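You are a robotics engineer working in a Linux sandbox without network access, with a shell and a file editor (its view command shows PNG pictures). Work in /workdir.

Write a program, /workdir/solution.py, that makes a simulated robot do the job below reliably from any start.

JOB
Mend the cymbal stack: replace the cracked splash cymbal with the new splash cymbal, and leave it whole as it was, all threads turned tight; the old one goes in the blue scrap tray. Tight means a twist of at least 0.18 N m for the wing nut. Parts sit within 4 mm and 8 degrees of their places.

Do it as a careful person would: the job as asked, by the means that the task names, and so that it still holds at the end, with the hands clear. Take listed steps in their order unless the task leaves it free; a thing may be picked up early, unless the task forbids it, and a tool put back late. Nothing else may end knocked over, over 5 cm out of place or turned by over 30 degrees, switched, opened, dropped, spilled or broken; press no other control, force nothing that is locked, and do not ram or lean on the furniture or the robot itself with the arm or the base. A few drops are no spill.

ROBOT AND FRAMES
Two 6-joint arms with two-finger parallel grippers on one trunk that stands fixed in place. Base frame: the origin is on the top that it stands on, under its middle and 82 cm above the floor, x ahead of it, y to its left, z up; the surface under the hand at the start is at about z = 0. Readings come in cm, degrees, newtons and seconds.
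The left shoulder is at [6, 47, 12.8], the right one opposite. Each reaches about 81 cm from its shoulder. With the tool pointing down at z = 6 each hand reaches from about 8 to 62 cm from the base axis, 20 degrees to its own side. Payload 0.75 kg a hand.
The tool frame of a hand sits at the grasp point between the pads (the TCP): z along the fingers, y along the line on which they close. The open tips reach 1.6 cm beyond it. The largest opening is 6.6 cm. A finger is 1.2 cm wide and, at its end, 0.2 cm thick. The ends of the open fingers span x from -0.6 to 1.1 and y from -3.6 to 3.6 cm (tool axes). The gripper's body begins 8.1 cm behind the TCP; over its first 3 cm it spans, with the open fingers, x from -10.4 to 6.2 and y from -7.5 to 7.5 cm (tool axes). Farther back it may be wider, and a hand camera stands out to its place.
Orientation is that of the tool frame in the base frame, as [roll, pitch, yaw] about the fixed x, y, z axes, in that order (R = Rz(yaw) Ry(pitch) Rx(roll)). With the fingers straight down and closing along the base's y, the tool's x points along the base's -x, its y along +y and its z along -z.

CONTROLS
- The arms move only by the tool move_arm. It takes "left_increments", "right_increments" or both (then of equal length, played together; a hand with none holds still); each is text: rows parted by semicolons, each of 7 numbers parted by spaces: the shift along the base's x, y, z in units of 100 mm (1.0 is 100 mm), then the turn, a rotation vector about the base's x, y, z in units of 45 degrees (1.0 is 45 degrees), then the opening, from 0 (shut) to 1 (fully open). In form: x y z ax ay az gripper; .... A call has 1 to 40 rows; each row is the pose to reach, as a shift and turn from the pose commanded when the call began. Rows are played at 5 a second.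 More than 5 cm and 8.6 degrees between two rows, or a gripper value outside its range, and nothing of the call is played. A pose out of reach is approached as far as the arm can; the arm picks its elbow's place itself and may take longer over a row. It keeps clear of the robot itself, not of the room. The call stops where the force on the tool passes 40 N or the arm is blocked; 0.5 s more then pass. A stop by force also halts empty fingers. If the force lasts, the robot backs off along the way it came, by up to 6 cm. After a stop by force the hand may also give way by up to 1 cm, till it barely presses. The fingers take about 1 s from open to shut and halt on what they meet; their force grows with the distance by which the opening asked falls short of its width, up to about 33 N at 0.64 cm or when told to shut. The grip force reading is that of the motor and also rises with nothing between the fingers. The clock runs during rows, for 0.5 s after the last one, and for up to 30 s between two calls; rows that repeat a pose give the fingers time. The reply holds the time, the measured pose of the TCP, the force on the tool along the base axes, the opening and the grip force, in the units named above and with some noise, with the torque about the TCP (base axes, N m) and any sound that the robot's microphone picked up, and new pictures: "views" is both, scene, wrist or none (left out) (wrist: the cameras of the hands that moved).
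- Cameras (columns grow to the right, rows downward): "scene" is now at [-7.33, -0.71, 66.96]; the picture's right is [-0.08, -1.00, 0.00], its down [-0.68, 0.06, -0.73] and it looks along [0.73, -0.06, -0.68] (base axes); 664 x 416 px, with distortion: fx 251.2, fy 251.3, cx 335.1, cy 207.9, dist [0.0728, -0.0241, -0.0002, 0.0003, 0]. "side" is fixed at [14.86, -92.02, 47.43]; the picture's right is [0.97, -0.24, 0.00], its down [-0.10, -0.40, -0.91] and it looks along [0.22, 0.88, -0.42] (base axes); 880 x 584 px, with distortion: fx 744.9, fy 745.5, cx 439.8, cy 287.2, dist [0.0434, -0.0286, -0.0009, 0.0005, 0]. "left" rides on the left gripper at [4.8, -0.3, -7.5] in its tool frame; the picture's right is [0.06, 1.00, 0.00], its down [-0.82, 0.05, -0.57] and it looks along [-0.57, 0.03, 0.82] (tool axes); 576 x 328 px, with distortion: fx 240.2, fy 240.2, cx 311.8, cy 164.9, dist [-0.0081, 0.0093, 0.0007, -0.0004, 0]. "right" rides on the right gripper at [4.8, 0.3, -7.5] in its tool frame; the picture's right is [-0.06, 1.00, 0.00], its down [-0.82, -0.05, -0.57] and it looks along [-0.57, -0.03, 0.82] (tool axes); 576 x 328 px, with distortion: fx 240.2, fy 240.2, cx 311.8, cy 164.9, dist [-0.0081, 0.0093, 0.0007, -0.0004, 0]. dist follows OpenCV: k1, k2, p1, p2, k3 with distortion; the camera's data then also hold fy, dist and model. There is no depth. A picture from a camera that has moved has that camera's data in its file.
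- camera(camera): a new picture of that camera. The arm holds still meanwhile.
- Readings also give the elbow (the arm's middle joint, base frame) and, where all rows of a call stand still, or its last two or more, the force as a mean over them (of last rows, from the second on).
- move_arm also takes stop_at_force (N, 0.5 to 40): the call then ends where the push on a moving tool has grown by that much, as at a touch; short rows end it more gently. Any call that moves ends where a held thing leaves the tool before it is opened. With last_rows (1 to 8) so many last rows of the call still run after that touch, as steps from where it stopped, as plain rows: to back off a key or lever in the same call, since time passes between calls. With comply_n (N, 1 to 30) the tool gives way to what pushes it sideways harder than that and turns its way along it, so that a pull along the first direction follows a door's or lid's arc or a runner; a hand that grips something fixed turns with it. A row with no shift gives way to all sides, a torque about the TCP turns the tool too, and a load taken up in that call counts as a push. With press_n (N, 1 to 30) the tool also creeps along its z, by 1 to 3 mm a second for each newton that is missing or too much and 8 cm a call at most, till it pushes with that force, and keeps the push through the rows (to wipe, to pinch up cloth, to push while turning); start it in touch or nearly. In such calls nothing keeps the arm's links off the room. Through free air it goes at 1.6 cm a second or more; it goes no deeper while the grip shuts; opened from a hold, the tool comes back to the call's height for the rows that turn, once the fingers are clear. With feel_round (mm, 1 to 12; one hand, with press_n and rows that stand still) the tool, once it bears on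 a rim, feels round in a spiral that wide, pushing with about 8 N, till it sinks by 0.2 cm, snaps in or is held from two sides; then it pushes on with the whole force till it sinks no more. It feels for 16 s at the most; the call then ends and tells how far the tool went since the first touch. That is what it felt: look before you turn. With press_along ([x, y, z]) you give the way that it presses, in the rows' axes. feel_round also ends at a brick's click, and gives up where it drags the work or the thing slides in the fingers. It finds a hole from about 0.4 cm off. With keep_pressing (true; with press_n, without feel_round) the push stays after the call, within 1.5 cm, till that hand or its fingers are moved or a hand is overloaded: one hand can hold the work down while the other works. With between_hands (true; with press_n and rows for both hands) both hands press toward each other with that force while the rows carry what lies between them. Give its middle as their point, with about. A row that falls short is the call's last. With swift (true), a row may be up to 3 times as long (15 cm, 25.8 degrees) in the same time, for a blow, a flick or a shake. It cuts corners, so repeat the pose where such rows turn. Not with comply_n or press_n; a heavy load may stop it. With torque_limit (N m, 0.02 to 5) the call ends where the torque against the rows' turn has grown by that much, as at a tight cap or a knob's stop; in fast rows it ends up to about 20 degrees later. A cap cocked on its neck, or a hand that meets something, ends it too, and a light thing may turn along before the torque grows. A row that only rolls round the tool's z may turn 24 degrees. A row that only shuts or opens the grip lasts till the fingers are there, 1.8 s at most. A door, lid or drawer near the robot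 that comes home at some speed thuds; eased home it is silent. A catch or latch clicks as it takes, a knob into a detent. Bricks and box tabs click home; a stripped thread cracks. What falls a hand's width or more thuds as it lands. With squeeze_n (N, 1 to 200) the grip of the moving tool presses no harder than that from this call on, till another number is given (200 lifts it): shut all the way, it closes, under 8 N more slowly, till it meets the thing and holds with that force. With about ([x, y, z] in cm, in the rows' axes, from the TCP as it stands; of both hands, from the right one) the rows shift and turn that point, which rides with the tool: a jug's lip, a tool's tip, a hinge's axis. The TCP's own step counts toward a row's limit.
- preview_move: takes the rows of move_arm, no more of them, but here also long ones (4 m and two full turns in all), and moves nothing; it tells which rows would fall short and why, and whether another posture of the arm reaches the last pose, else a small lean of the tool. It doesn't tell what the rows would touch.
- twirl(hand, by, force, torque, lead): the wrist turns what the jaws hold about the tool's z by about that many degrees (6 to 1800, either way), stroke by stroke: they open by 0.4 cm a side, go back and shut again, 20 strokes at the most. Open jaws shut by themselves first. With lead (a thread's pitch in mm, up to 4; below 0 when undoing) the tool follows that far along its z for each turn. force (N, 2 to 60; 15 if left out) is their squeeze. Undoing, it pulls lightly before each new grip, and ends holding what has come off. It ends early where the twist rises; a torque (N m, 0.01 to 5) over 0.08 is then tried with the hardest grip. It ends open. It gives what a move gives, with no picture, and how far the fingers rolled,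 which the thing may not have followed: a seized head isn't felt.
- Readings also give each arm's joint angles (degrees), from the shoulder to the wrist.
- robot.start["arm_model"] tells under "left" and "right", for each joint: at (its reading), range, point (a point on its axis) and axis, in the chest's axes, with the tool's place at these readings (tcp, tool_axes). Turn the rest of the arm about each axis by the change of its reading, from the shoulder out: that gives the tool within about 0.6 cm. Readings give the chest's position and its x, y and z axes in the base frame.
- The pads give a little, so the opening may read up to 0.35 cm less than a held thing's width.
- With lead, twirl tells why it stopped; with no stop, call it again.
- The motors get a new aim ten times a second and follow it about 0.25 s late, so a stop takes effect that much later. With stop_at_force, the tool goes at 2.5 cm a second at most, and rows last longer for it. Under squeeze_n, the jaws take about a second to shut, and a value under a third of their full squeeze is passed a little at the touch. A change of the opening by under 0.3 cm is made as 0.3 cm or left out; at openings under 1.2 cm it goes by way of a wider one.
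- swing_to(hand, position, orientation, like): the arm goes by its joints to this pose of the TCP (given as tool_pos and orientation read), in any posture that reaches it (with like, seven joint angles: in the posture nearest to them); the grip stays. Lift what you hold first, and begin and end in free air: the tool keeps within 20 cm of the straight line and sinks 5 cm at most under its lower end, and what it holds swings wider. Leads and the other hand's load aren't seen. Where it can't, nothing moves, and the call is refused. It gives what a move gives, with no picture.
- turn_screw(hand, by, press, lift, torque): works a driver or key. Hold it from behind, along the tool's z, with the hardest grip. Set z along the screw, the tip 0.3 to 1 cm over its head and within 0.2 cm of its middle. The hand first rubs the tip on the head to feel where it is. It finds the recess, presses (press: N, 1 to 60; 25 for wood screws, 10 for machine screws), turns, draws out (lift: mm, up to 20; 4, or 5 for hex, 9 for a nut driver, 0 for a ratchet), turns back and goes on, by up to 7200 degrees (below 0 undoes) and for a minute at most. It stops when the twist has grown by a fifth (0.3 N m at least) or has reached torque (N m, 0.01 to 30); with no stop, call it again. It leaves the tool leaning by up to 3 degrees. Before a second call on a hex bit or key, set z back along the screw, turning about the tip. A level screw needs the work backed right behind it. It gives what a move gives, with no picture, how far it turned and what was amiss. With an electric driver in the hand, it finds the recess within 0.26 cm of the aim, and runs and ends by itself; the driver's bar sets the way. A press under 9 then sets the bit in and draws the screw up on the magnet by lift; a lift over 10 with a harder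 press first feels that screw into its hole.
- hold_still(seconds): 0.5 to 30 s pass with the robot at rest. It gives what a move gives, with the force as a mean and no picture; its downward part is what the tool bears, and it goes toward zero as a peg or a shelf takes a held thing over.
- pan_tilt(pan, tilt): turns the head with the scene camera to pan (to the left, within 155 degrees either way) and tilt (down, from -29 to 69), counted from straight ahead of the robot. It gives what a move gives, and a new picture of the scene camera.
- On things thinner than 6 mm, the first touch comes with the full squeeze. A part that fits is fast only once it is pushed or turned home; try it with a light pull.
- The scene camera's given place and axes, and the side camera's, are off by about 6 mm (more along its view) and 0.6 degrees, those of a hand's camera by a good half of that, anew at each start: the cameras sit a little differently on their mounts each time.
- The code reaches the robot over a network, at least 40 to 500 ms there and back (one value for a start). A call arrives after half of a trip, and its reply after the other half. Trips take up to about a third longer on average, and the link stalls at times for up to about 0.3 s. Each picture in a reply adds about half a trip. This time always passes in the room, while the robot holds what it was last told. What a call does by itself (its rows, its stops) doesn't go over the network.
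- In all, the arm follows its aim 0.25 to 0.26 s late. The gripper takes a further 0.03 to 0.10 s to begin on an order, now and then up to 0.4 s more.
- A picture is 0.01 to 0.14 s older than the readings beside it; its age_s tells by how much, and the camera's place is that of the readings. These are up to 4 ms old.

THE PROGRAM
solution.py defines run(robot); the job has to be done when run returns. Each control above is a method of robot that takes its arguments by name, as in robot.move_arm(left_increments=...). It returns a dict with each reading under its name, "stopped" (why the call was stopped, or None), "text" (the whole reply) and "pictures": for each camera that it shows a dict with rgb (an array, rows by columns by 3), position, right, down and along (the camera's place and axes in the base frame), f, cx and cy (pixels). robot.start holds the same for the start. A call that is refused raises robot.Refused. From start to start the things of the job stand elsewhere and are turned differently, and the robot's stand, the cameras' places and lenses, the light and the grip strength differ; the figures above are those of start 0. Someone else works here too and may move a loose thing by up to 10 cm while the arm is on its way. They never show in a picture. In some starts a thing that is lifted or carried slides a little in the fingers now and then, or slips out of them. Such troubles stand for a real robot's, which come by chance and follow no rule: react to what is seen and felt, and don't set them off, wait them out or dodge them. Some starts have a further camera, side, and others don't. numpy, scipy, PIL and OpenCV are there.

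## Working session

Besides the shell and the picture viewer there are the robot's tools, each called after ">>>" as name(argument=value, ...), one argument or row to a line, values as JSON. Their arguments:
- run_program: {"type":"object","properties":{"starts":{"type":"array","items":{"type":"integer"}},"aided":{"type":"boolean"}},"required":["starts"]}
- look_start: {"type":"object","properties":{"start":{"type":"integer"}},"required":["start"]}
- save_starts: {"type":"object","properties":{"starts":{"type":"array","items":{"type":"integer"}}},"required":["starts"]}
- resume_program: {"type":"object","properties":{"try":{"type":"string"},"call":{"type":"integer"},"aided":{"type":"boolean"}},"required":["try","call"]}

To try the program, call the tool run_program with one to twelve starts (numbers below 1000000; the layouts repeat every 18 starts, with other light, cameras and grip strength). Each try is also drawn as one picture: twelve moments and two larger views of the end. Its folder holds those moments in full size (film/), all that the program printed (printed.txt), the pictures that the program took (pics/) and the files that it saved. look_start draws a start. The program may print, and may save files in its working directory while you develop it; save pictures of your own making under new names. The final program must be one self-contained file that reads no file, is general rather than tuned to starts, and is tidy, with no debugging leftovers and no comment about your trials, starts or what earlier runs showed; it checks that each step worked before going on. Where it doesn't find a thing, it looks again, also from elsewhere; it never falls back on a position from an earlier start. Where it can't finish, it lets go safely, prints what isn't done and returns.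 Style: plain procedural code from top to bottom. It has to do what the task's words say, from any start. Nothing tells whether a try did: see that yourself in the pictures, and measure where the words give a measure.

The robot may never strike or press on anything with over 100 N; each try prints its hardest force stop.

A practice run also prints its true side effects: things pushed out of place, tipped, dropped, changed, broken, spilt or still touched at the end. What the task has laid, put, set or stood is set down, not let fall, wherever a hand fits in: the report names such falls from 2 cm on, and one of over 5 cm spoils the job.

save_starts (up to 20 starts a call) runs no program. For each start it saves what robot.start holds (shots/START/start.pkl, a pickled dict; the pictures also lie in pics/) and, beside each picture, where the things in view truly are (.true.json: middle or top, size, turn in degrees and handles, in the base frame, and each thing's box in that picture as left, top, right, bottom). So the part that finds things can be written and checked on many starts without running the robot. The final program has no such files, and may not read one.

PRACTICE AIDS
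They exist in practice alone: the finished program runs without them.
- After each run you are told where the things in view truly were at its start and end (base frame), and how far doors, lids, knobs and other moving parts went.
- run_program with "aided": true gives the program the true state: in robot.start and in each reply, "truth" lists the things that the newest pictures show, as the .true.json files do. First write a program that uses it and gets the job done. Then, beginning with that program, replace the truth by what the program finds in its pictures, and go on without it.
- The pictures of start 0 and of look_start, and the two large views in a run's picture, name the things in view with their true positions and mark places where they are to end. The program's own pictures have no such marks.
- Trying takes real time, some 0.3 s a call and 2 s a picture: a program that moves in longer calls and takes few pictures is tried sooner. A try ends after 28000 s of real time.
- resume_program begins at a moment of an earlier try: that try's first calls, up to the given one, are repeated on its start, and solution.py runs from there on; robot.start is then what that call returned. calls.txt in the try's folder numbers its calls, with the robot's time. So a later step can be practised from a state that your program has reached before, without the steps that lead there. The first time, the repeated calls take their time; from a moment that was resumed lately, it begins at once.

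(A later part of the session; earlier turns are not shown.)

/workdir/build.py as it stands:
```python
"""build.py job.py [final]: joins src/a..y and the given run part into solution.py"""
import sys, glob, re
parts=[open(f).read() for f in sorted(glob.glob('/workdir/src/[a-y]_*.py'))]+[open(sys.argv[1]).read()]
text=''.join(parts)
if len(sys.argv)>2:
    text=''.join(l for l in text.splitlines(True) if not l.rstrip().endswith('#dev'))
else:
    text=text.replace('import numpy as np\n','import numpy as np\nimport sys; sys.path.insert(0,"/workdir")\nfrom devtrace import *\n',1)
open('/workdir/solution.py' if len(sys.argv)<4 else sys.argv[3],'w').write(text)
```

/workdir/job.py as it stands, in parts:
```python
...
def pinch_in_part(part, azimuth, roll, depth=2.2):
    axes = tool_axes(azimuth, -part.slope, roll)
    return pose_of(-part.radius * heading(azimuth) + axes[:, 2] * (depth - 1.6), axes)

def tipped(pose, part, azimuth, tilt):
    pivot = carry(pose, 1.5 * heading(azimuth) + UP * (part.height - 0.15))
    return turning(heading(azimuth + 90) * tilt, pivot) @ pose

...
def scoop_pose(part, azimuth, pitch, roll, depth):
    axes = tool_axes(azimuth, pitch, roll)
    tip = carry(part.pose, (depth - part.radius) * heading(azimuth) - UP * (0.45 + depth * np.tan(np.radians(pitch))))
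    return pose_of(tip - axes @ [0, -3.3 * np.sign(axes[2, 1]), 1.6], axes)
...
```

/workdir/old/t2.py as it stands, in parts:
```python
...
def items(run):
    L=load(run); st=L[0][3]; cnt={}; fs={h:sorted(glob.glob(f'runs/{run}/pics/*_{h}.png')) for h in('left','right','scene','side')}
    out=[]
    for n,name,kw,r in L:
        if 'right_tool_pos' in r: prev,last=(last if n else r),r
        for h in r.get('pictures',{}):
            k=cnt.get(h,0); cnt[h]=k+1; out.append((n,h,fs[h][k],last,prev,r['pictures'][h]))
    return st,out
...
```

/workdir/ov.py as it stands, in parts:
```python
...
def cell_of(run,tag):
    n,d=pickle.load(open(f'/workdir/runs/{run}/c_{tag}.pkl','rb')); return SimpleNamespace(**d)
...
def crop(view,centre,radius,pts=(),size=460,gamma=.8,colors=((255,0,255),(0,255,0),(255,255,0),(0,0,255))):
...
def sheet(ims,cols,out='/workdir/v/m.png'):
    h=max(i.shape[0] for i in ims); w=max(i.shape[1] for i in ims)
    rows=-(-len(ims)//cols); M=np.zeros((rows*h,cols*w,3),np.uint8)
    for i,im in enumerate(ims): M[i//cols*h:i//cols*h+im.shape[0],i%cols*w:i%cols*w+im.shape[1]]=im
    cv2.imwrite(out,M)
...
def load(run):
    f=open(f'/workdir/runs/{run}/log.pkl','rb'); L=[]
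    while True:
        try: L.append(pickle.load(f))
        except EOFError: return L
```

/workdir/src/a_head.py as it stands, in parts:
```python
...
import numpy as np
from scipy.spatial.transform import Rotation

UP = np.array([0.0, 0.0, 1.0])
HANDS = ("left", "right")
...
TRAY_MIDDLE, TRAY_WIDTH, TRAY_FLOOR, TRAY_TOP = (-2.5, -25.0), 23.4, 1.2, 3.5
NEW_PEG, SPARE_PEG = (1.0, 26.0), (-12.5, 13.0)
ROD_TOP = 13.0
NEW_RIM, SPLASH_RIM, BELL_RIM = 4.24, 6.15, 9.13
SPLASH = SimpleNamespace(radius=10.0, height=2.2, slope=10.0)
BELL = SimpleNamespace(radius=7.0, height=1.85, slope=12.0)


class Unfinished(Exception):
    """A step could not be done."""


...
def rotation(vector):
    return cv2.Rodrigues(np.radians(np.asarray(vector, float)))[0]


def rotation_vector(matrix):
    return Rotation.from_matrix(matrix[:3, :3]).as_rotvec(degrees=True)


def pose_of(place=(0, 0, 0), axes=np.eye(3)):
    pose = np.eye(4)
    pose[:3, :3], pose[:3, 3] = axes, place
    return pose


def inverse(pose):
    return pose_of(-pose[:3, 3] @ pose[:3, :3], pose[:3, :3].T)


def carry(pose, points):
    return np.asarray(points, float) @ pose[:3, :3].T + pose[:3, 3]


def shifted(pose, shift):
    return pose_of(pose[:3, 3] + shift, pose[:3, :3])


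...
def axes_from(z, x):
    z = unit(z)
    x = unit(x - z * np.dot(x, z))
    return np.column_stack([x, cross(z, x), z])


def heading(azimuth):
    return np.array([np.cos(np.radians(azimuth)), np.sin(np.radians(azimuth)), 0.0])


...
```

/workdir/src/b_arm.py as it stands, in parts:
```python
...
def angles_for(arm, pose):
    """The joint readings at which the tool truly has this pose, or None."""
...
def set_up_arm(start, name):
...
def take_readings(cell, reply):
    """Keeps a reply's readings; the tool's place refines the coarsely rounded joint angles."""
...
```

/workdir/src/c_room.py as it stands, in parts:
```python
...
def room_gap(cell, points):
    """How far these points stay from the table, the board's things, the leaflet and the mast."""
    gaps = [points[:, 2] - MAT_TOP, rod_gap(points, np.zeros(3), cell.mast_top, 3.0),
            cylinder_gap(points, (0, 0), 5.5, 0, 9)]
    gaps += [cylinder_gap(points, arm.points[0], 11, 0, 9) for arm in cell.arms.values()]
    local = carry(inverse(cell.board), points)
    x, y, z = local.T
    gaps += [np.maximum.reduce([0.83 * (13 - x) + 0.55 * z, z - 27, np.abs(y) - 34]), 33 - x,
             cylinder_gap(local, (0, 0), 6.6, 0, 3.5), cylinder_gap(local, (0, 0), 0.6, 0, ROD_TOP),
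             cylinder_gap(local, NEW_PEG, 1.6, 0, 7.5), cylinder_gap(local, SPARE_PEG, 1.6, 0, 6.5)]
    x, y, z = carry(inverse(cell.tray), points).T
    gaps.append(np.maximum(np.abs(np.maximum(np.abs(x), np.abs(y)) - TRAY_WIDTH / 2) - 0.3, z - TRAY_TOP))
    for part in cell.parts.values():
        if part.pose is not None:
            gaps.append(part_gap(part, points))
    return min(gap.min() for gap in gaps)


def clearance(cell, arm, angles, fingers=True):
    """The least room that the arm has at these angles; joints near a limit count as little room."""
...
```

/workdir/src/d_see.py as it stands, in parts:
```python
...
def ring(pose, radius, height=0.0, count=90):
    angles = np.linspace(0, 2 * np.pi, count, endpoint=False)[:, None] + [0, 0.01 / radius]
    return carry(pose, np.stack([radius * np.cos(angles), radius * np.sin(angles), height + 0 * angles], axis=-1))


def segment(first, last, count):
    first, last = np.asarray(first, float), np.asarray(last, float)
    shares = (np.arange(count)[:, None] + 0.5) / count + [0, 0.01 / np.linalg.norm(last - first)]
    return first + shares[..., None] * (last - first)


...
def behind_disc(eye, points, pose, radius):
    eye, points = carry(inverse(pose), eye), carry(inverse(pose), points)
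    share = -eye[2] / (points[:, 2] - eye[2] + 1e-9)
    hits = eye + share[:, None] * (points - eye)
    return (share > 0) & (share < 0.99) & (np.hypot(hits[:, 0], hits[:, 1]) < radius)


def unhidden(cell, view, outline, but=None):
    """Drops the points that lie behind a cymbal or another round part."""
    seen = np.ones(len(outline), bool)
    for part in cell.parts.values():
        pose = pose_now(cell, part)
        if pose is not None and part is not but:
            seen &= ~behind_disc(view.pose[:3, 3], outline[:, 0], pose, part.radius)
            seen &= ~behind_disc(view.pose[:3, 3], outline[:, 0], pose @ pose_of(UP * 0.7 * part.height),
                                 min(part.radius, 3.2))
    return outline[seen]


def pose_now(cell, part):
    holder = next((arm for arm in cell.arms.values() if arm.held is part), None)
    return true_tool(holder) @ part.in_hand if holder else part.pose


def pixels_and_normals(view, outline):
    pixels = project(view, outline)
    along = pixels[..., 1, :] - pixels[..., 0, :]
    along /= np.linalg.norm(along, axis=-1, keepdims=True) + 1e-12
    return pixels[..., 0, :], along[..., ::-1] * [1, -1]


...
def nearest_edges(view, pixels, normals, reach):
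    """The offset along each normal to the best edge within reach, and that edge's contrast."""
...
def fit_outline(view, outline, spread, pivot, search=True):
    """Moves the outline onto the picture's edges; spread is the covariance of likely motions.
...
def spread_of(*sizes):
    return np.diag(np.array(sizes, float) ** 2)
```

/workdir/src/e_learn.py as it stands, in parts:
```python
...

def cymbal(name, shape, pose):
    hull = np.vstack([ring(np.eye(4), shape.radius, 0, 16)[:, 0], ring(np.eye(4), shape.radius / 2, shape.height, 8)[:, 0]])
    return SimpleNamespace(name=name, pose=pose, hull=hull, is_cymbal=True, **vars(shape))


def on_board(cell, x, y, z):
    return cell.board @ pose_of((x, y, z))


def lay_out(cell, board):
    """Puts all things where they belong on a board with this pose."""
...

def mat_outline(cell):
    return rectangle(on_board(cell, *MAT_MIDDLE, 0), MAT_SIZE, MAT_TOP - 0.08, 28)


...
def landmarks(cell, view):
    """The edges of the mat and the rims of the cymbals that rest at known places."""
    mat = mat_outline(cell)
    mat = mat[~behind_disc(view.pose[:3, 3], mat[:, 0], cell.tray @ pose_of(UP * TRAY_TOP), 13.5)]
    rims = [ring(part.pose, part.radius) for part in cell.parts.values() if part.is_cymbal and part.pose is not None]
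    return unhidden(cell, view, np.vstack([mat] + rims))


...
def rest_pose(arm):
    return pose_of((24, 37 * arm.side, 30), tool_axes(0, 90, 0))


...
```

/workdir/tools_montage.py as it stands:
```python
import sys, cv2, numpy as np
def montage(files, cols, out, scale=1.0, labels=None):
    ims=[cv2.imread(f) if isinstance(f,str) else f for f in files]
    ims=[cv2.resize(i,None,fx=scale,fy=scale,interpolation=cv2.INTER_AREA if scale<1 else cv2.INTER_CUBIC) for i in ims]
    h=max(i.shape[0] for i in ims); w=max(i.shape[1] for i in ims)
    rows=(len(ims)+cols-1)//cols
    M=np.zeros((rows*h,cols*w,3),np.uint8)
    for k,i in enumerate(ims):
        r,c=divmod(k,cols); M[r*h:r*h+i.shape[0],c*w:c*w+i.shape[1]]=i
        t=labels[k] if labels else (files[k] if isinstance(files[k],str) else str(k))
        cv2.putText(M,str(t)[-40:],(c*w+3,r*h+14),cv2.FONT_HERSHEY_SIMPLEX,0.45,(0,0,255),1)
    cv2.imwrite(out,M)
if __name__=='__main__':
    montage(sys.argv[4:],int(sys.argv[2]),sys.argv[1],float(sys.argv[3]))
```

```bash
cd /workdir; cat runs/022_start4/trace.txt | cut -c1-260
```

```text
350 t757 plan 2.28 (-70, 60, 0)
360 t780 shut pos [-13.32   1.46   3.01] z [ 0.17 -0.48 -0.86] w 2.99 4.30 F [-0.6  0.3  2.3]
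363 t783 TRUTH thick felt {'centre': [14.8, 1.0, 6.9], 'size': [3.4, 3.4, 2.4], 'yaw': -74.0, 'tilt': 1}
363 t783 plan 3 (-65,)
368 t791 TRUTH thick felt {'centre': [28.3, -0.1, 14.7], 'size': [3.4, 3.4, 2.4], 'yaw': -70.0, 'tilt': 0}
368 t791 CHECKPOINT feltover
369 t792 down pos [-0.26  0.52 14.76] z [ 0.21 -0.46 -0.86] w 3.02 4.50 F [0.2 0.5 3.8]
370 t792 TRUTH thick felt {'centre': [28.2, 0.1, 13.7], 'size': [3.4, 3.4, 2.4], 'yaw': -70.0, 'tilt': 0}
371 t794 down pos [-0.23  0.46 13.88] z [ 0.21 -0.46 -0.86] w 3.02 4.40 F [ 0.2 -2.9  3.8]
372 t794 TRUTH thick felt {'centre': [28.3, 0.0, 12.9], 'size': [3.4, 3.4, 2.4], 'yaw': -69.0, 'tilt': 0}
373 t796 down pos [-0.17  0.47 12.76] z [ 0.21 -0.46 -0.86] w 3.02 4.50 F [-0.5 -0.4  3.3]
374 t796 TRUTH thick felt {'centre': [28.3, 0.0, 11.7], 'size': [3.4, 3.4, 2.4], 'yaw': -69.0, 'tilt': 0}
375 t798 down pos [-0.18  0.5  11.76] z [ 0.21 -0.46 -0.86] w 3.02 4.70 F [ 0.3 -1.   4. ]
376 t798 TRUTH thick felt {'centre': [28.3, 0.1, 10.7], 'size': [3.4, 3.4, 2.4], 'yaw': -69.0, 'tilt': 0}
377 t800 down pos [-0.16  0.49 10.82] z [ 0.21 -0.46 -0.86] w 3.02 4.80 F [-0.1 -2.1  4.4]
378 t800 TRUTH thick felt {'centre': [28.3, 0.0, 9.8], 'size': [3.4, 3.4, 2.4], 'yaw': -69.0, 'tilt': 0}
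381 t804 TRUTH thick felt {'centre': [28.3, 0.1, 9.6], 'size': [3.4, 3.4, 2.4], 'yaw': -70.0, 'tilt': 0}
382 t808 CHECKPOINT felton
382 t808 plan 2.12 (75, 20)
387 t815 TRUTH bell cymbal {'centre': [28.1, -0.5, 13.0], 'size': [14.0, 14.0, 1.9], 'yaw': -100.0, 'tilt': 18}
387 t815 CHECKPOINT overbel
388 t817 hole [-0.09 -0.09 12.96] [-2.  -1.5  5.5]
389 t817 TRUTH bell cymbal {'centre': [28.0, -0.5, 12.5], 'size': [14.0, 14.0, 1.9], 'yaw': -99.0, 'tilt': 18}
390 t818 hole [-0.08 -0.01 12.79] [ 0.  -0.4  6.4]
391 t818 TRUTH bell cymbal {'centre': [28.0, -0.4, 12.4], 'size': [14.0, 14.0, 1.9], 'yaw': -99.0, 'tilt': 16}
392 t820 hole [-0.05  0.07 12.51] [-0.2  0.4  7.5]
393 t820 TRUTH bell cymbal {'centre': [28.1, -0.3, 12.3], 'size': [14.0, 14.0, 1.9], 'yaw': -100.0, 'tilt': 14}
394 t822 hole [ 0.07  0.01 11.24] [2.1 3.6 4.2]
395 t822 TRUTH bell cymbal {'centre': [28.2, -0.4, 10.8], 'size': [14.0, 14.0, 1.9], 'yaw': -100.0, 'tilt': 18}
398 t826 TRUTH bell cymbal {'centre': [28.3, -0.1, 10.2], 'size': [14.0, 14.0, 1.9], 'yaw': -100.0, 'tilt': 6}
400 t829 TRUTH bell cymbal {'centre': [28.3, -0.1, 10.2], 'size': [14.0, 14.0, 1.9], 'yaw': -100.0, 'tilt': 6}
400 t829 CHECKPOINT bellon
404 t838 TRUTH wing nut {'centre': [19.9, -10.2, 2.2], 'size': [5.2, 3.2, 2.8], 'yaw': 16.0, 'tilt': 0}
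405 t841 shut pos [-13.57  -7.16   2.79] z [-0. -0. -1.] w 0.00 23.70 F [-0.2 -2.3  2.1]
407 t843 TRUTH wing nut {'centre': [19.9, -10.2, 2.2], 'size': [5.2, 3.2, 2.8], 'yaw': 16.0, 'tilt': 0}
412 t855 TRUTH wing nut {'centre': [19.9, -10.2, 2.2], 'size': [5.2, 3.2, 2.8], 'yaw': 16.0, 'tilt': 0}
412 t855 [ 62.35  33.93  53.04   4.92  93.31 -28.36]
412 t855 CHECKPOINT nutover
413 t857 down pos [-0.06  0.01 14.62] z [-0. -0. -1.] w 0.00 23.50 F [ 6.6 12.6  2.5]
414 t857 TRUTH wing nut {'centre': [19.9, -10.2, 2.2], 'size': [5.2, 3.2, 2.8], 'yaw': 16.0, 'tilt': 0}
415 t858 down pos [-0.08 -0.01 14.5 ] z [-0.  0. -1.] w 0.00 23.60 F [4.1 6.9 2.7]
416 t858 TRUTH wing nut {'centre': [19.9, -10.2, 2.2], 'size': [5.2, 3.2, 2.8], 'yaw': 16.0, 'tilt': 0}
417 t860 down pos [-0.09 -0.04 14.46] z [ 0.01  0.01 -1.  ] w 0.00 23.70 F [ 1.7  3.4 14.2]
418 t860 TRUTH wing nut {'centre': [19.9, -10.1, 2.1], 'size': [5.2, 3.2, 2.8], 'yaw': 16.0, 'tilt': 0}
419 t862 down pos [-0.09 -0.03 14.45] z [ 0.01  0.01 -1.  ] w 0.00 24.00 F [ 2.5  2.7 15.7]
420 t862 TRUTH wing nut {'centre': [19.9, -10.1, 2.1], 'size': [5.2, 3.2, 2.8], 'yaw': 16.0, 'tilt': 0}
420 t862 CHECKPOINT nutdown
```

View /workdir/runs/022_start4/film.png

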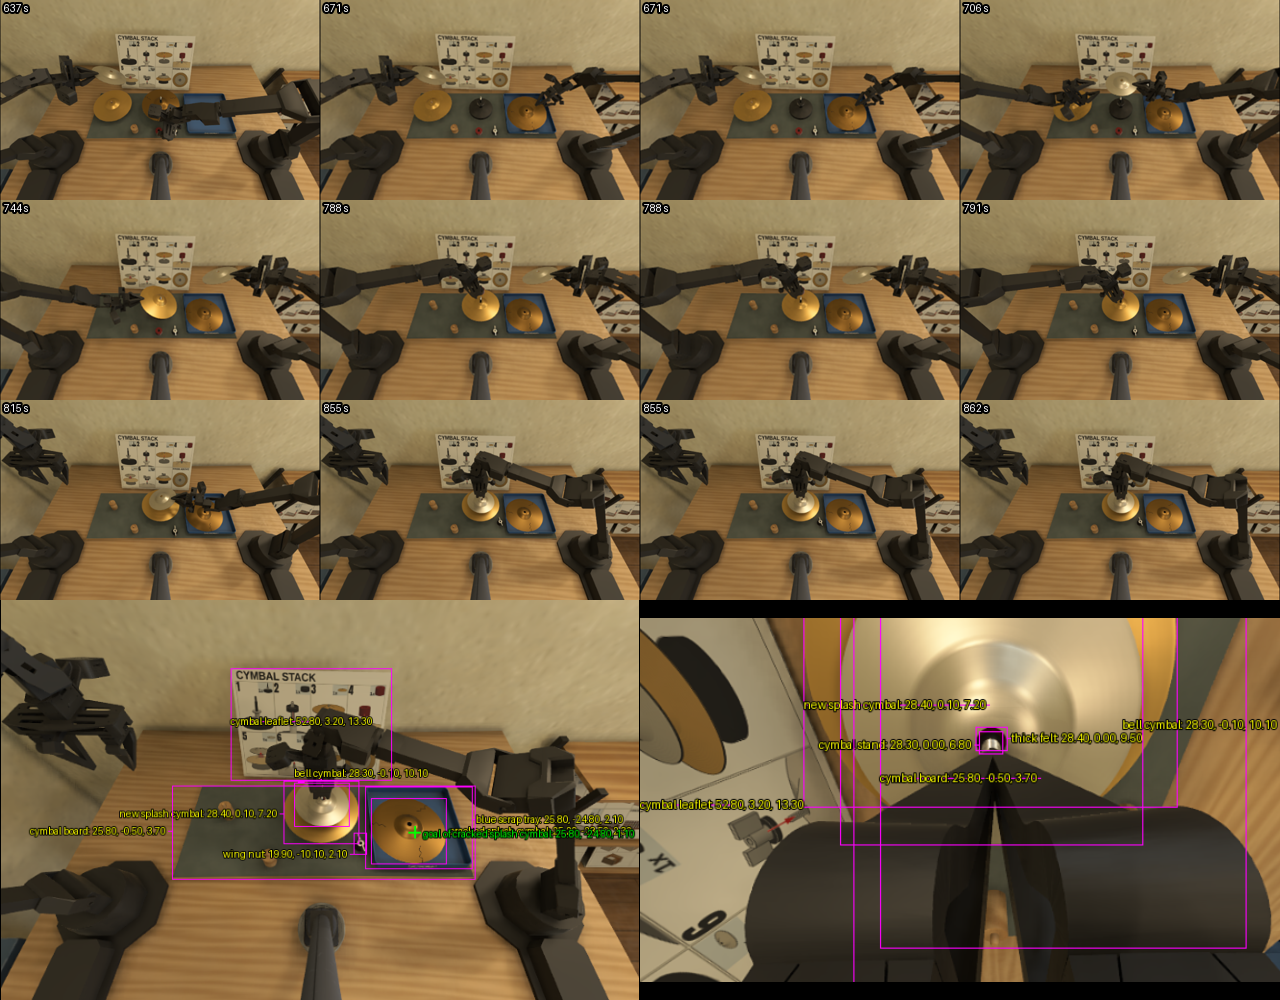

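```bash
cd /workdir
cat > f1.py <<'E'
from ov import *
import pickle
start=pickle.load(open('/workdir/shots/4/start.pkl','rb'))
def make(Sxy):
    cell=SimpleNamespace(arms={n:set_up_arm(start,n) for n in HANDS}); take_readings(cell,start)
    for a in cell.arms.values(): a.angles=angles_for(a,rest_pose(a))
    cell.mast_top=np.array([-9,0,67.]); lay_out(cell,pose_of((*Sxy,0))); return cell
LAY=[(28.3,0),(38.3,-10),(38.3,10),(38.3,-5),(33.3,-5),(33.3,5)]
if __name__=='__main__':
  for Sxy in LAY:
    cell=make(Sxy); bell=cell.parts['bell cymbal']
    for name,arm in cell.arms.items():
        res=[]
        bell.pose=on_board(cell,*SPARE_PEG,3.55)
        for az in range(-180,180,10):
            for roll in (90,-90):
                for tilt,p in((25,30),(30,35),(25,40)):
                    g=shifted(tipped(bell.pose,bell,az,tilt)@pinch_in_part(bell,az,roll),UP*0); s=scoop_pose(bell,az,p,roll,1.6); pre=shifted(s,-2.5*heading(az))
                    qs=[angles_for(arm,x) for x in (shifted(g,UP*4),g,s,pre)]
                    if any(q is None for q in qs) or np.abs(np.diff(qs,axis=0)).max()>60: continue
                    res.append((round(min(clearance(cell,arm,q,False) for q in qs),2),az,roll,tilt,p))
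        res.sort(reverse=True); print(Sxy,name,[tuple(float(v) for v in r) for r in res[:4]], [tuple(float(v) for v in r) for r in res if r[3]==25][:2])
E
python3 f1.py; ls runs/016_start4/d_* runs/012_start4/d_* runs/011_start4/d_* runs/022_start4/d_* | tr '\n' ' '
```

```text
(28.3, 0) left [(2.35, -10.0, -90.0, 30.0, 35.0), (2.35, -20.0, 90.0, 30.0, 35.0), (2.35, -20.0, -90.0, 30.0, 35.0), (2.35, -30.0, 90.0, 30.0, 35.0)] [(0.84, 0.0, -90.0, 25.0, 40.0), (0.84, 0.0, -90.0, 25.0, 30.0)]
(28.3, 0) right [(0.18, 70.0, 90.0, 30.0, 35.0), (0.04, 90.0, 90.0, 30.0, 35.0), (0.03, 90.0, -90.0, 25.0, 30.0), (-0.06, 100.0, -90.0, 30.0, 35.0)] [(0.03, 90.0, -90.0, 25.0, 30.0), (-0.23, 100.0, -90.0, 25.0, 30.0)]
(38.3, -10) left [(2.35, -20.0, -90.0, 30.0, 35.0), (2.35, -30.0, -90.0, 30.0, 35.0), (2.35, -40.0, 90.0, 30.0, 35.0), (2.35, -40.0, -90.0, 30.0, 35.0)] [(0.84, -20.0, -90.0, 25.0, 40.0), (0.84, -20.0, -90.0, 25.0, 30.0)]
(38.3, -10) right [(2.35, 60.0, 90.0, 30.0, 35.0), (2.35, 60.0, -90.0, 30.0, 35.0), (2.35, 50.0, 90.0, 30.0, 35.0), (2.35, 50.0, -90.0, 30.0, 35.0)] [(0.84, 80.0, -90.0, 25.0, 40.0), (0.84, 80.0, -90.0, 25.0, 30.0)]
(38.3, 10) left [(2.35, 50.0, 90.0, 30.0, 35.0), (2.35, 50.0, -90.0, 30.0, 35.0), (2.35, 40.0, 90.0, 30.0, 35.0), (2.35, 40.0, -90.0, 30.0, 35.0)] [(0.84, 30.0, 90.0, 25.0, 40.0), (0.84, 30.0, 90.0, 25.0, 30.0)]
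(38.3, 10) right [(2.35, 50.0, -90.0, 30.0, 35.0), (2.35, 40.0, -90.0, 30.0, 35.0), (0.84, 60.0, -90.0, 25.0, 30.0), (0.74, 40.0, -90.0, 25.0, 40.0)] [(0.84, 60.0, -90.0, 25.0, 30.0), (0.74, 40.0, -90.0, 25.0, 40.0)]
(38.3, -5) left [(2.35, -10.0, -90.0, 30.0, 35.0), (2.35, -20.0, -90.0, 30.0, 35.0), (2.35, -30.0, 90.0, 30.0, 35.0), (2.35, -30.0, -90.0, 30.0, 35.0)] [(0.84, -10.0, -90.0, 25.0, 40.0), (0.84, -10.0, -90.0, 25.0, 30.0)]
(38.3, -5) right [(2.35, 50.0, 90.0, 30.0, 35.0), (2.35, 40.0, 90.0, 30.0, 35.0), (2.0, 60.0, -90.0, 30.0, 35.0), (1.96, 60.0, 90.0, 30.0, 35.0)] [(0.84, 80.0, -90.0, 25.0, 30.0), (0.84, 60.0, 90.0, 25.0, 30.0)]
(33.3, -5) left [(2.35, -20.0, -90.0, 30.0, 35.0), (2.35, -30.0, -90.0, 30.0, 35.0), (2.35, -40.0, 90.0, 30.0, 35.0), (2.35, -40.0, -90.0, 30.0, 35.0)] [(0.84, -20.0, -90.0, 25.0, 40.0), (0.84, -20.0, -90.0, 25.0, 30.0)]
(33.3, -5) right [(2.35, 60.0, 90.0, 30.0, 35.0), (0.88, 80.0, 90.0, 30.0, 35.0), (0.87, 70.0, -90.0, 30.0, 35.0), (0.86, 80.0, -90.0, 30.0, 35.0)] [(0.84, 80.0, -90.0, 25.0, 30.0), (0.84, 70.0, -90.0, 25.0, 30.0)]
(33.3, 5) left [(2.35, 10.0, -90.0, 30.0, 35.0), (2.35, 0.0, -90.0, 30.0, 35.0), (2.35, -10.0, 90.0, 30.0, 35.0), (2.35, -10.0, -90.0, 30.0, 35.0)] [(0.84, 20.0, -90.0, 25.0, 40.0), (0.84, 20.0, -90.0, 25.0, 30.0)]
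(33.3, 5) right [(0.95, 60.0, -90.0, 30.0, 35.0), (0.49, 90.0, -90.0, 30.0, 35.0), (0.49, 60.0, 90.0, 25.0, 30.0), (0.34, 70.0, 90.0, 25.0, 30.0)] [(0.49, 60.0, 90.0, 25.0, 30.0), (0.34, 70.0, 90.0, 25.0, 30.0)]
runs/011_start4/d_0066_nut.pkl runs/011_start4/d_0071_pull.pkl runs/011_start4/d_0083_nut.pkl runs/011_start4/d_0088_pull.pkl runs/011_start4/d_0095_nut.pkl runs/011_start4/d_0100_pull.pkl runs/011_start4/d_0106_nut.pkl runs/011_start4/d_0111_pull.pkl runs/011_start4/d_0118_nut.pkl runs/011_start4/d_0123_pull.pkl runs/011_start4/d_0136_nut.pkl runs/011_start4/d_0141_pull.pkl runs/011_start4/d_0147_nut.pkl runs/011_start4/d_0152_pull.pkl runs/011_start4/d_0159_nut.pkl runs/011_start4/d_0164_pull.pkl runs/011_start4/d_0171_nut.pkl runs/011_start4/d_0176_pull.pkl runs/011_start4/d_0185_nut.pkl runs/011_start4/d_0190_pull.pkl runs/011_start4/d_0202_nut.pkl runs/011_start4/d_0207_pull.pkl runs/011_start4/d_0212_nut.pkl runs/011_start4/d_0217_pull.pkl runs/012_start4/d_0220_nut.pkl runs/012_start4/d_0225_pull.pkl runs/016_start4/d_0225_nutheld_right.pkl runs/016_start4/d_0231_nutparked_right.pkl runs/016_start4/d_0233_rod_right.pkl runs/016_start4/d_0235_rod_right.pkl runs/016_start4/d_0238_rod_scene.pkl runs/022_start4/d_0361_feltgrip_left.pkl runs/022_start4/d_0363_feltgrip_left.pkl runs/022_start4/d_0367_feltover_left.pkl runs/022_start4/d_0368_feltover_scene.pkl runs/022_start4/d_0370_feltdown_left.pkl runs/022_start4/d_0372_feltdown_left.pkl runs/022_start4/d_0374_feltdown_left.pkl runs/022_start4/d_0376_feltdown_left.pkl runs/022_start4/d_0378_feltdown_left.pkl runs/022_start4/d_0381_felton_left.pkl runs/022_start4/d_0386_over_right.pkl runs/022_start4/d_0387_over_scene.pkl runs/022_start4/d_0389_down_right.pkl runs/022_start4/d_0391_down_right.pkl runs/022_start4/d_0393_down_right.pkl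 runs/022_start4/d_0395_down_right.pkl runs/022_start4/d_0398_let_right.pkl runs/022_start4/d_0400_away_right.pkl runs/022_start4/d_0404_nutgrip_right.pkl runs/022_start4/d_0407_nutgrip_right.pkl runs/022_start4/d_0411_nutover_right.pkl runs/022_start4/d_0412_nutover_scene.pkl runs/022_start4/d_0414_nutdown_right.pkl runs/022_start4/d_0416_nutdown_right.pkl runs/022_start4/d_0418_nutdown_right.pkl runs/022_start4/d_0420_nutdown_right.pkl 
```

```bash
cd /workdir; cat > f2.py <<'E'
from ov import *
cell=cell_of('016_start4','nutoff')
L=lambda f: pickle.load(open('runs/'+f+'.pkl','rb'))
ims=[]
v=L('011_start4/d_0066_nut'); ims.append(crop(v,on_board(cell,0,0,12.4)[:3,3],4))
v=L('016_start4/d_0225_nutheld_right'); ims.append(crop(v,on_board(cell,0,0,17.4)[:3,3],4))
v=L('016_start4/d_0231_nutparked_right'); ims.append(crop(v,on_board(cell,-13.5,-7,2)[:3,3],4))
v=L('022_start4/d_0404_nutgrip_right'); ims.append(cv2.resize((v.shade[:,:,::-1]**.8*255).astype(np.uint8),(460,262)))
v=L('022_start4/d_0361_feltgrip_left'); ims.append(crop(v,on_board(cell,-13.5,1,2)[:3,3],4))
v=L('022_start4/d_0367_feltover_left'); ims.append(crop(v,on_board(cell,0,0,14.5)[:3,3],4))
sheet(ims,3)
E
python3 f2.py
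```

```text
(no output)
```

View /workdir/v/m.png

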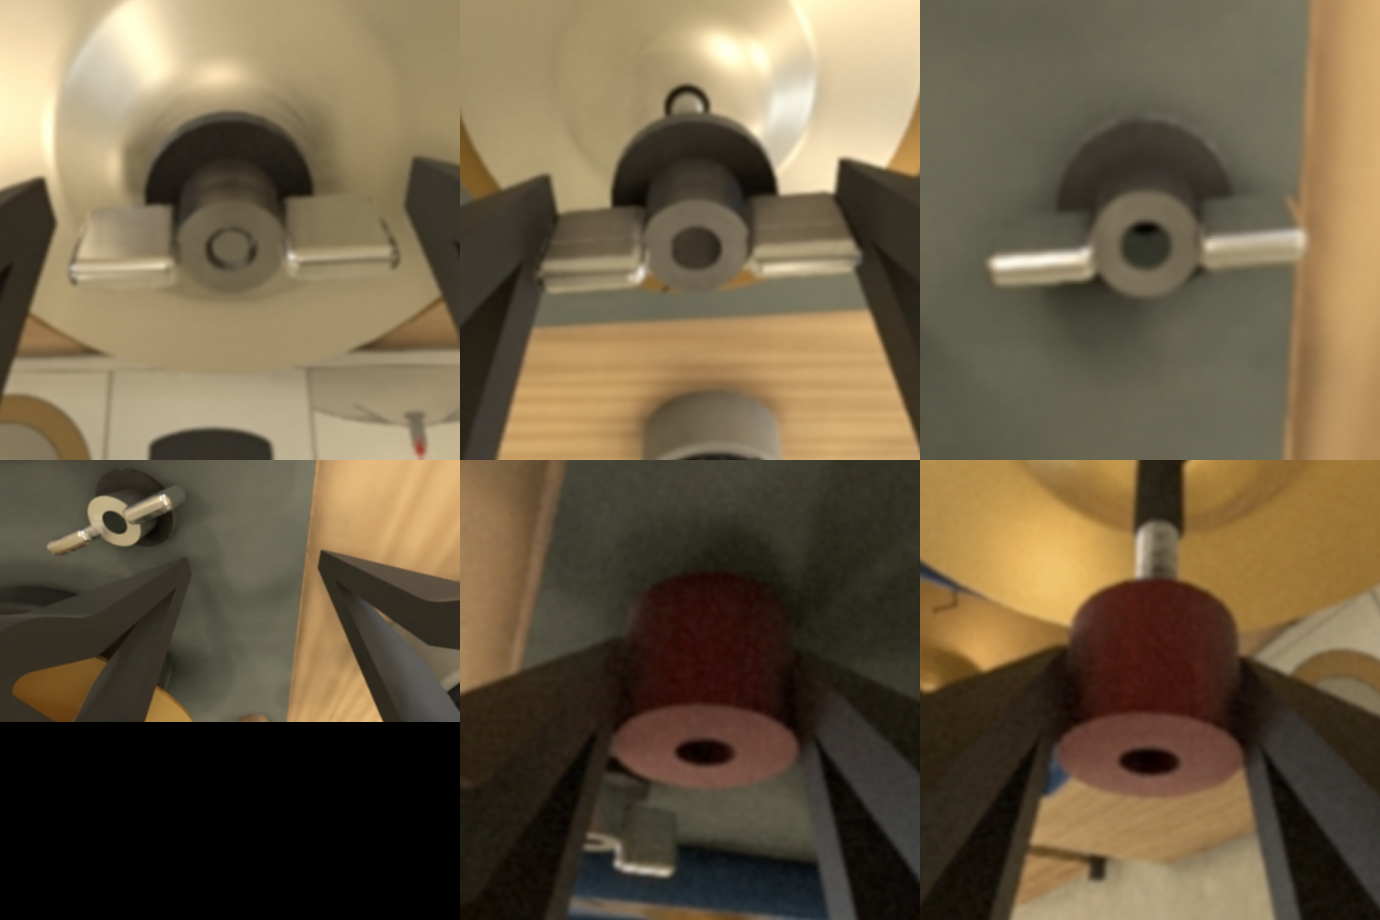

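```bash
cd /workdir; python3 - <<'E'
import re
s=open('src/a_head.py').read()
s=s.replace("from scipy.spatial.transform import Rotation","from scipy.spatial import ConvexHull\nfrom scipy.spatial.transform import Rotation")
s=s.replace('''NEW_RIM, SPLASH_RIM, BELL_RIM = 4.24, 6.15, 9.13
SPLASH = SimpleNamespace(radius=10.0, height=2.2, slope=10.0)
BELL = SimpleNamespace(radius=7.0, height=1.85, slope=12.0)


class Unfinished(Exception):
    """A step could not be done."""
''','''NEW_RIM, SPLASH_RIM, FELT_SEAT, BELL_RIM, NUT_SEAT = 4.24, 6.15, 8.4, 9.13, 11.0
SPLASH = SimpleNamespace(radius=10.0, height=2.2, slope=10.0)
BELL = SimpleNamespace(radius=7.0, height=1.85, slope=12.0)
THREAD_PITCH, THREAD_LENGTH = 0.125, 0.8


class Unfinished(Exception):
    """The job cannot go on."""


class Missed(Exception):
    """A step did not work and can be tried again."""
''')
open('src/a_head.py','w').write(s)

s=open('src/e_learn.py').read()
a=s.index('def cymbal('); b=s.index('def mat_outline')
s=s[:a]+s[b:]
s=s.replace("part.is_cymbal and part.pose is not None]","part.is_cymbal and part.pose is not None]")
open('src/e_learn.py','w').write(s)

s=open('src/d_see.py').read()
a=s.index('def unhidden('); b=s.index('def pose_now')
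s=s[:a]+'''def behind_solid(eye, points, solid):
    rate = (points - eye) @ solid.planes[:, :3].T
    share = -(solid.planes[:, :3] @ eye + solid.planes[:, 3] + 0.04) / (rate + 1e-12)
    return np.where(rate < 0, share, 0).max(axis=1) < np.minimum(np.where(rate < 0, 1, share).min(axis=1), 1)


def behind_part(eye, points, part, pose):
    if part.is_cymbal:
        return behind_disc(eye, points, pose, part.radius) | behind_disc(
            eye, points, pose @ pose_of(UP * 0.7 * part.height), 3.2)
    eye, points = carry(inverse(pose), eye), carry(inverse(pose), points)
    return np.any([behind_solid(eye, points, solid) for solid in part.solids], axis=0)


def unhidden(cell, view, outline, but=None):
    """Drops the points that lie behind a part."""
    for part in cell.parts:
        pose = pose_now(cell, part)
        if pose is not None and part is not but:
            outline = outline[~behind_part(view.pose[:3, 3], outline[:, 0], part, pose)]
    return outline


def silhouette(eye, solid):
    rays = solid.corners - eye
    flat = rays @ axes_from(rays.mean(axis=0), np.array([0.31, 0.57, 0.76]))
    loop = solid.corners[ConvexHull(flat[:, :2] / flat[:, 2:]).vertices]
    return np.vstack([segment(a, b, 1 + int(np.linalg.norm(b - a) / 0.25)) for a, b in zip(loop, np.roll(loop, 1, axis=0))])


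def outline_of(view, part, pose):
    """The edges that the part would show at this pose."""
    if part.is_cymbal:
        return ring(pose, part.radius, count=150)
    eye = carry(inverse(pose), view.pose[:3, 3])
    edges = np.vstack([silhouette(eye, solid) for solid in part.solids] + [part.creases])
    edges = edges[np.sort(np.unique((edges[:, 0] / 0.08).round(), axis=0, return_index=True)[1])]
    return carry(pose, edges[~behind_part(eye, edges[:, 0], part, np.eye(4))])


'''+s[b:]
open('src/d_see.py','w').write(s)
for f in ('src/c_room.py','src/e_learn.py'):
    s=open(f).read().replace('cell.parts.values()','cell.parts'); open(f,'w').write(s)
E
cat > src/d_see_parts.py <<'E'
# ------------------------------------------------------------------------------------- the parts

def solid_of(corners):
    return SimpleNamespace(corners=corners, planes=np.unique(ConvexHull(corners).equations.round(4), axis=0))


def drum(radius, low, high):
    count = 12 + 4 * int(radius * 4)
    return solid_of(np.vstack([ring(np.eye(4), radius, height, count)[:, 0] for height in (low, high)]))


def circles(*sizes):
    return np.vstack([ring(np.eye(4), radius, height, 12 + 4 * int(radius * 4)) for radius, height in sizes])


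def cymbal(name, shape, seat):
    hull = np.vstack([ring(np.eye(4), shape.radius, 0, 16)[:, 0], ring(np.eye(4), shape.radius / 2, shape.height, 8)[:, 0]])
    return SimpleNamespace(name=name, seat=seat, hull=hull, is_cymbal=True, entry=shape.height - 0.1, **vars(shape))


def small_part(name, seat, solids, creases, squeeze):
    corners = np.vstack([solid.corners for solid in solids])
    radius, height = np.hypot(corners[:, 0], corners[:, 1]).max(), corners[:, 2].max()
    hull = np.vstack([ring(np.eye(4), radius, z, 6)[:, 0] for z in (0, height)])
    return SimpleNamespace(name=name, seat=seat, hull=hull, is_cymbal=False, entry=0.0, radius=radius, height=height,
                           solids=solids, creases=creases, squeeze=squeeze)


def set_up_parts(cell):
    """A part's frame has its origin under its middle and z along its hole; the nut's wings lie along y."""
    wings = [solid_of(np.array(list(product((-0.22, 0.22), (0.85 * side, 2.57 * side), (0.85, 2.7))))) for side in (1, -1)]
    cell.nut = small_part("wing nut", NUT_SEAT, [drum(1.6, 0, 0.35), drum(0.9, 0.35, 2.0)] + wings,
                          circles((0.9, 2.0), (0.42, 2.0), (0.42, 0)), squeeze=20)
    cell.felt = small_part("red felt", FELT_SEAT, [drum(1.7, 0, 2.4)],
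                           circles((1.7, 0), (1.7, 2.4), (0.56, 0), (0.56, 2.4)), squeeze=2.5)
    cell.bell = cymbal("bell cymbal", BELL, BELL_RIM)
    cell.cracked = cymbal("cracked splash", SPLASH, SPLASH_RIM)
    cell.new = cymbal("new splash", SPLASH, SPLASH_RIM)
    cell.parts = [cell.nut, cell.bell, cell.felt, cell.cracked, cell.new]


def on_board(cell, x, y, z):
    return cell.board @ pose_of((x, y, z))


def lay_out(cell, board):
    """Puts all things where they belong on a board with this pose."""
    cell.board = board
    cell.tray = on_board(cell, *TRAY_MIDDLE, 0)
    for part in cell.parts:
        part.pose = on_board(cell, *NEW_PEG, NEW_RIM) if part is cell.new else on_board(cell, 0, 0, part.seat)


E
cat > empty.py <<'E'
def run(robot): pass
E
python3 build.py empty.py
cat > f3.py <<'E'
from ov import *
cell=cell_of('016_start4','nutoff'); set_up_parts(cell); lay_out(cell,cell.board)
L=lambda f: pickle.load(open('runs/'+f+'.pkl','rb'))
ims=[]
def go(f,part,xyz,yaw,sp=(.2,.2,.2,3,3,4)):
    v=L(f); pose=on_board(cell,*xyz)@pose_of(axes=rotation(UP*yaw)); p0=pose
    piv=carry(pose,UP*1.2)
    for k in range(2):
        fit=fit_outline(v,outline_of(v,part,pose),spread_of(*sp),piv,k==0); pose=fit.motion@pose
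    print(f,carry(inverse(cell.board),pose[:3,3]),rotation_vector(pose),round(fit.share,2),fit.count,np.sqrt(np.diag(np.linalg.inv(fit.information+1e-6*np.eye(6)))))
    ims.append(crop(v,piv,3.6,[outline_of(v,part,pose)]))
go('011_start4/d_0066_nut',cell.nut,(0,0,11),0)
go('016_start4/d_0225_nutheld_right',cell.nut,(0,0,15.8),0,(.3,.3,.5,3,3,4))
go('016_start4/d_0231_nutparked_right',cell.nut,(-13.5,-7,.8),90)
go('022_start4/d_0404_nutgrip_right',cell.nut,(19.9-cell.board[0,3],-10.15-cell.board[1,3],.8),106)
go('022_start4/d_0361_feltgrip_left',cell.felt,(-13.5,1,.8),0)
go('022_start4/d_0367_feltover_left',cell.felt,(0,0,13.5),0)
print(cell.board[:3,3])
sheet(ims,3)
E
python3 f3.py
```

```text
011_start4/d_0066_nut [-0.04 -0.01 11.01] [-0.28  1.1  -0.36] 0.68 119 [0.01 0.   0.02 0.29 0.33 0.39]
016_start4/d_0225_nutheld_right [ 0.   -0.09 15.98] [-0.45 -0.17  0.29] 0.77 115 [0.01 0.   0.03 0.28 0.37 0.43]
016_start4/d_0231_nutparked_right [-13.41  -6.94   0.69] [ 1.52 -1.49 91.7 ] 0.64 118 [0.01 0.02 0.04 0.29 0.42 0.39]
022_start4/d_0404_nutgrip_right [ -8.5  -10.13   0.95] [ -0.5   -0.18 106.28] 0.74 137 [0.01 0.   0.02 0.15 0.24 0.12]
022_start4/d_0361_feltgrip_left [-13.07   0.79   0.62] [ 0.11 -0.58 -0.39] 0.6 58 [ 0.02  0.09  0.02  0.3   0.45 10.41]
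022_start4/d_0367_feltover_left [ 0.08 -0.16 13.38] [-0.    0.35 -0.06] 0.63 62 [0.02 0.03 0.01 0.31 0.45 8.06]
[28.95  0.22  0.  ]
```

View /workdir/v/m.png

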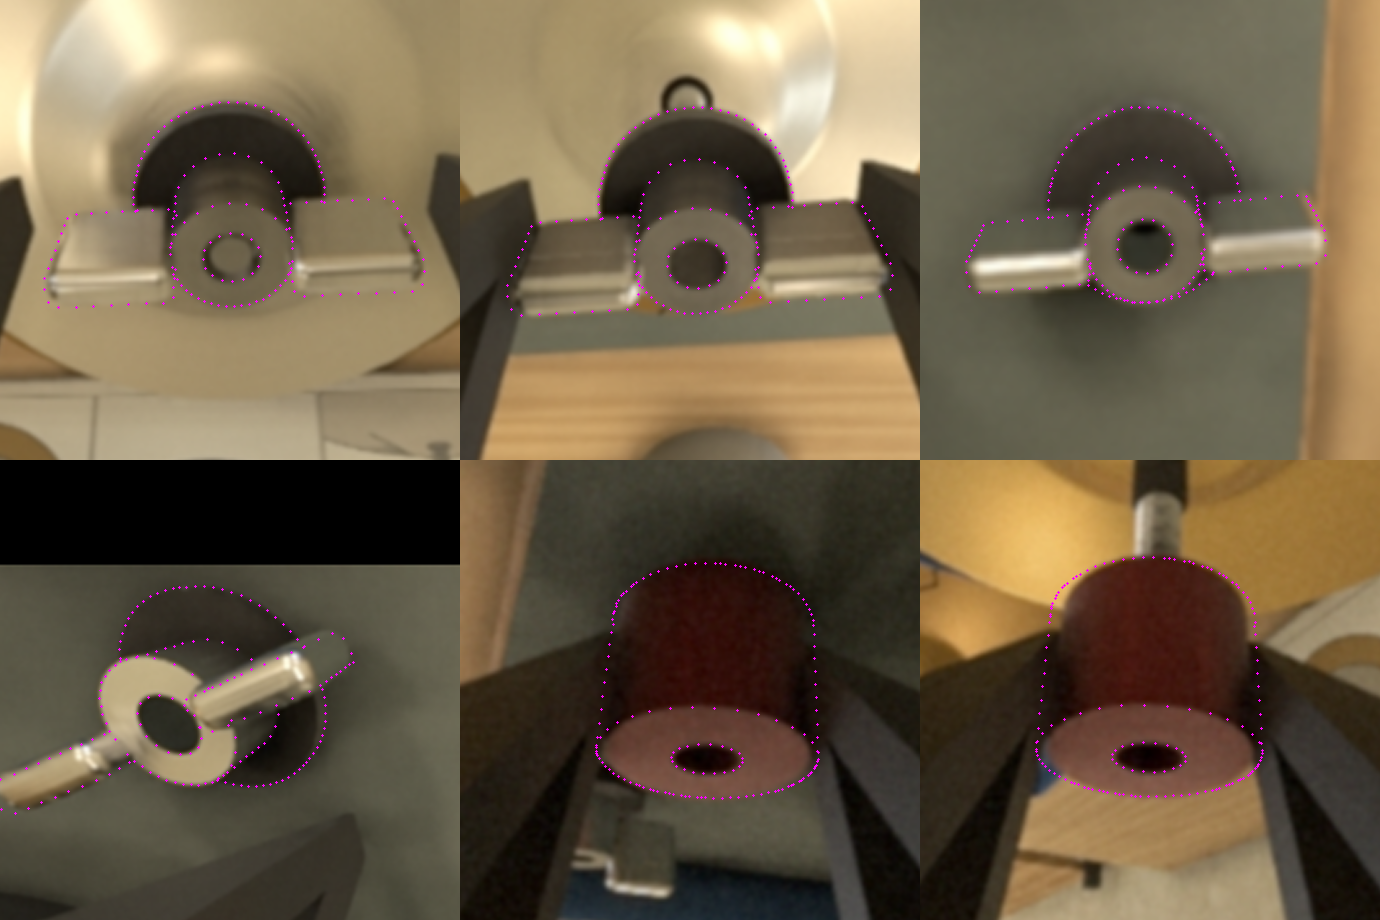

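```bash
cd /workdir; cat > f3.py <<'E'
from ov import *
cell=cell_of('016_start4','nutoff'); set_up_parts(cell); lay_out(cell,cell.board)
L=lambda f: pickle.load(open('runs/'+f+'.pkl','rb'))
ims=[]
def felt(sx,sy,sz):
    k=np.array([sx,sy,sz]); return small_part('f',0,[solid_of(drum(1.7,0,2.4).corners*k)],circles((1.7, 0), (1.7, 2.4), (0.56, 0), (0.56, 2.4))*k,2)
def go(f,xyz,az):
    v=L(f); v.covered*=0; res=[]
    for sx in(1,1.04,1.08):
      for sy in(.86,.89,.92,.95,1):
        for sz in(1,1.03):
            part=felt(sx,sy,sz); pose=on_board(cell,*xyz)@pose_of(axes=rotation(UP*az)); piv=carry(pose,UP*1.2)
            for k in range(2):
                fit=fit_outline(v,outline_of(v,part,pose),spread_of(.2,.2,.2,2,2,.01),piv,False); pose=fit.motion@pose
            o=outline_of(v,part,pose); off,c=nearest_edges(v,*pixels_and_normals(v,o),3)
            res.append((np.mean(np.minimum(np.abs(off),1)),sx,sy,sz,carry(inverse(cell.board),pose[:3,3]),fit.share,o))
    res.sort(key=lambda r:r[0]); print(f,xyz)
    for r in res[:4]: print('  ',round(r[0],3),*r[1:5],round(r[5],2))
    ims.append(crop(v,piv,3.0,[res[0][6]]))
go('022_start4/d_0361_feltgrip_left',(-13.4,1,.8),-70)
go('022_start4/d_0363_feltgrip_left',(-13.5,1,5.7),-70)
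go('022_start4/d_0367_feltover_left',(0,-.1,13.5),-65)
import glob
fs=sorted(glob.glob('runs/020_start4/d_*felt*right.pkl')); print(fs)
go(fs[0][5:-4],(0,0,8.4),65); go(fs[5][5:-4],(0.1,0,13.7),65); go(fs[6][5:-4],(-13.4,1,.8),65)
sheet(ims,3)
E
python3 f3.py
```

```text
022_start4/d_0361_feltgrip_left (-13.4, 1, 0.8)
   0.336 1.08 0.92 1 [-13.11   0.82   0.63] 0.73
   0.343 1 0.89 1 [-13.2    1.02   0.74] 0.71
   0.346 1.04 0.92 1.03 [-13.1    0.77   0.55] 0.72
   0.368 1 0.92 1.03 [-13.11   0.81   0.57] 0.71
022_start4/d_0363_feltgrip_left (-13.5, 1, 5.7)
   0.265 1.04 0.92 1.03 [-13.37   0.8    5.47] 0.88
   0.277 1 0.89 1 [-13.48   1.06   5.67] 0.88
   0.283 1.08 0.92 1.03 [-13.34   0.73   5.44] 0.89
   0.293 1.08 0.92 1 [-13.39   0.85   5.56] 0.9
022_start4/d_0367_feltover_left (0, -0.1, 13.5)
   0.22 1 0.89 1 [ 0.04 -0.01 13.45] 0.9
   0.226 1.04 0.92 1.03 [ 0.17 -0.27 13.25] 0.9
   0.23 1.08 0.92 1 [ 0.15 -0.23 13.33] 0.91
   0.269 1.08 0.92 1.03 [ 0.2  -0.33 13.22] 0.91
['runs/020_start4/d_0273_feltgrip_right.pkl', 'runs/020_start4/d_0275_feltup_right.pkl', 'runs/020_start4/d_0277_feltup_right.pkl', 'runs/020_start4/d_0279_feltup_right.pkl', 'runs/020_start4/d_0281_feltup_right.pkl', 'runs/020_start4/d_0283_feltup_right.pkl', 'runs/020_start4/d_0289_feltparked_right.pkl']
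020_start4/d_0273_feltgrip_right (0, 0, 8.4)
   0.405 1.04 0.95 1 [0.08 0.19 8.32] 0.81
   0.409 1 0.95 1 [0.06 0.15 8.35] 0.83
   0.411 1 0.95 1.03 [0.1  0.23 8.25] 0.81
   0.444 1.04 1 1.03 [0.21 0.47 8.11] 0.76
020_start4/d_0283_feltup_right (0.1, 0, 13.7)
   0.277 1 0.95 1 [ 0.09 -0.   13.68] 0.86
   0.279 1.08 1 1.03 [ 0.26  0.36 13.42] 0.86
   0.29 1.04 0.95 1 [ 0.11  0.05 13.65] 0.89
   0.348 1 0.95 1.03 [ 0.13  0.08 13.58] 0.86
020_start4/d_0289_feltparked_right (-13.4, 1, 0.8)
   0.236 1 1 1 [-13.41   1.04   0.76] 0.99
   0.299 1 1 1.03 [-13.41   1.09   0.66] 0.98
   0.402 1.04 1 1 [-13.4    1.09   0.67] 0.94
   0.438 1.04 1 1.03 [-13.42   1.07   0.61] 0.86
```

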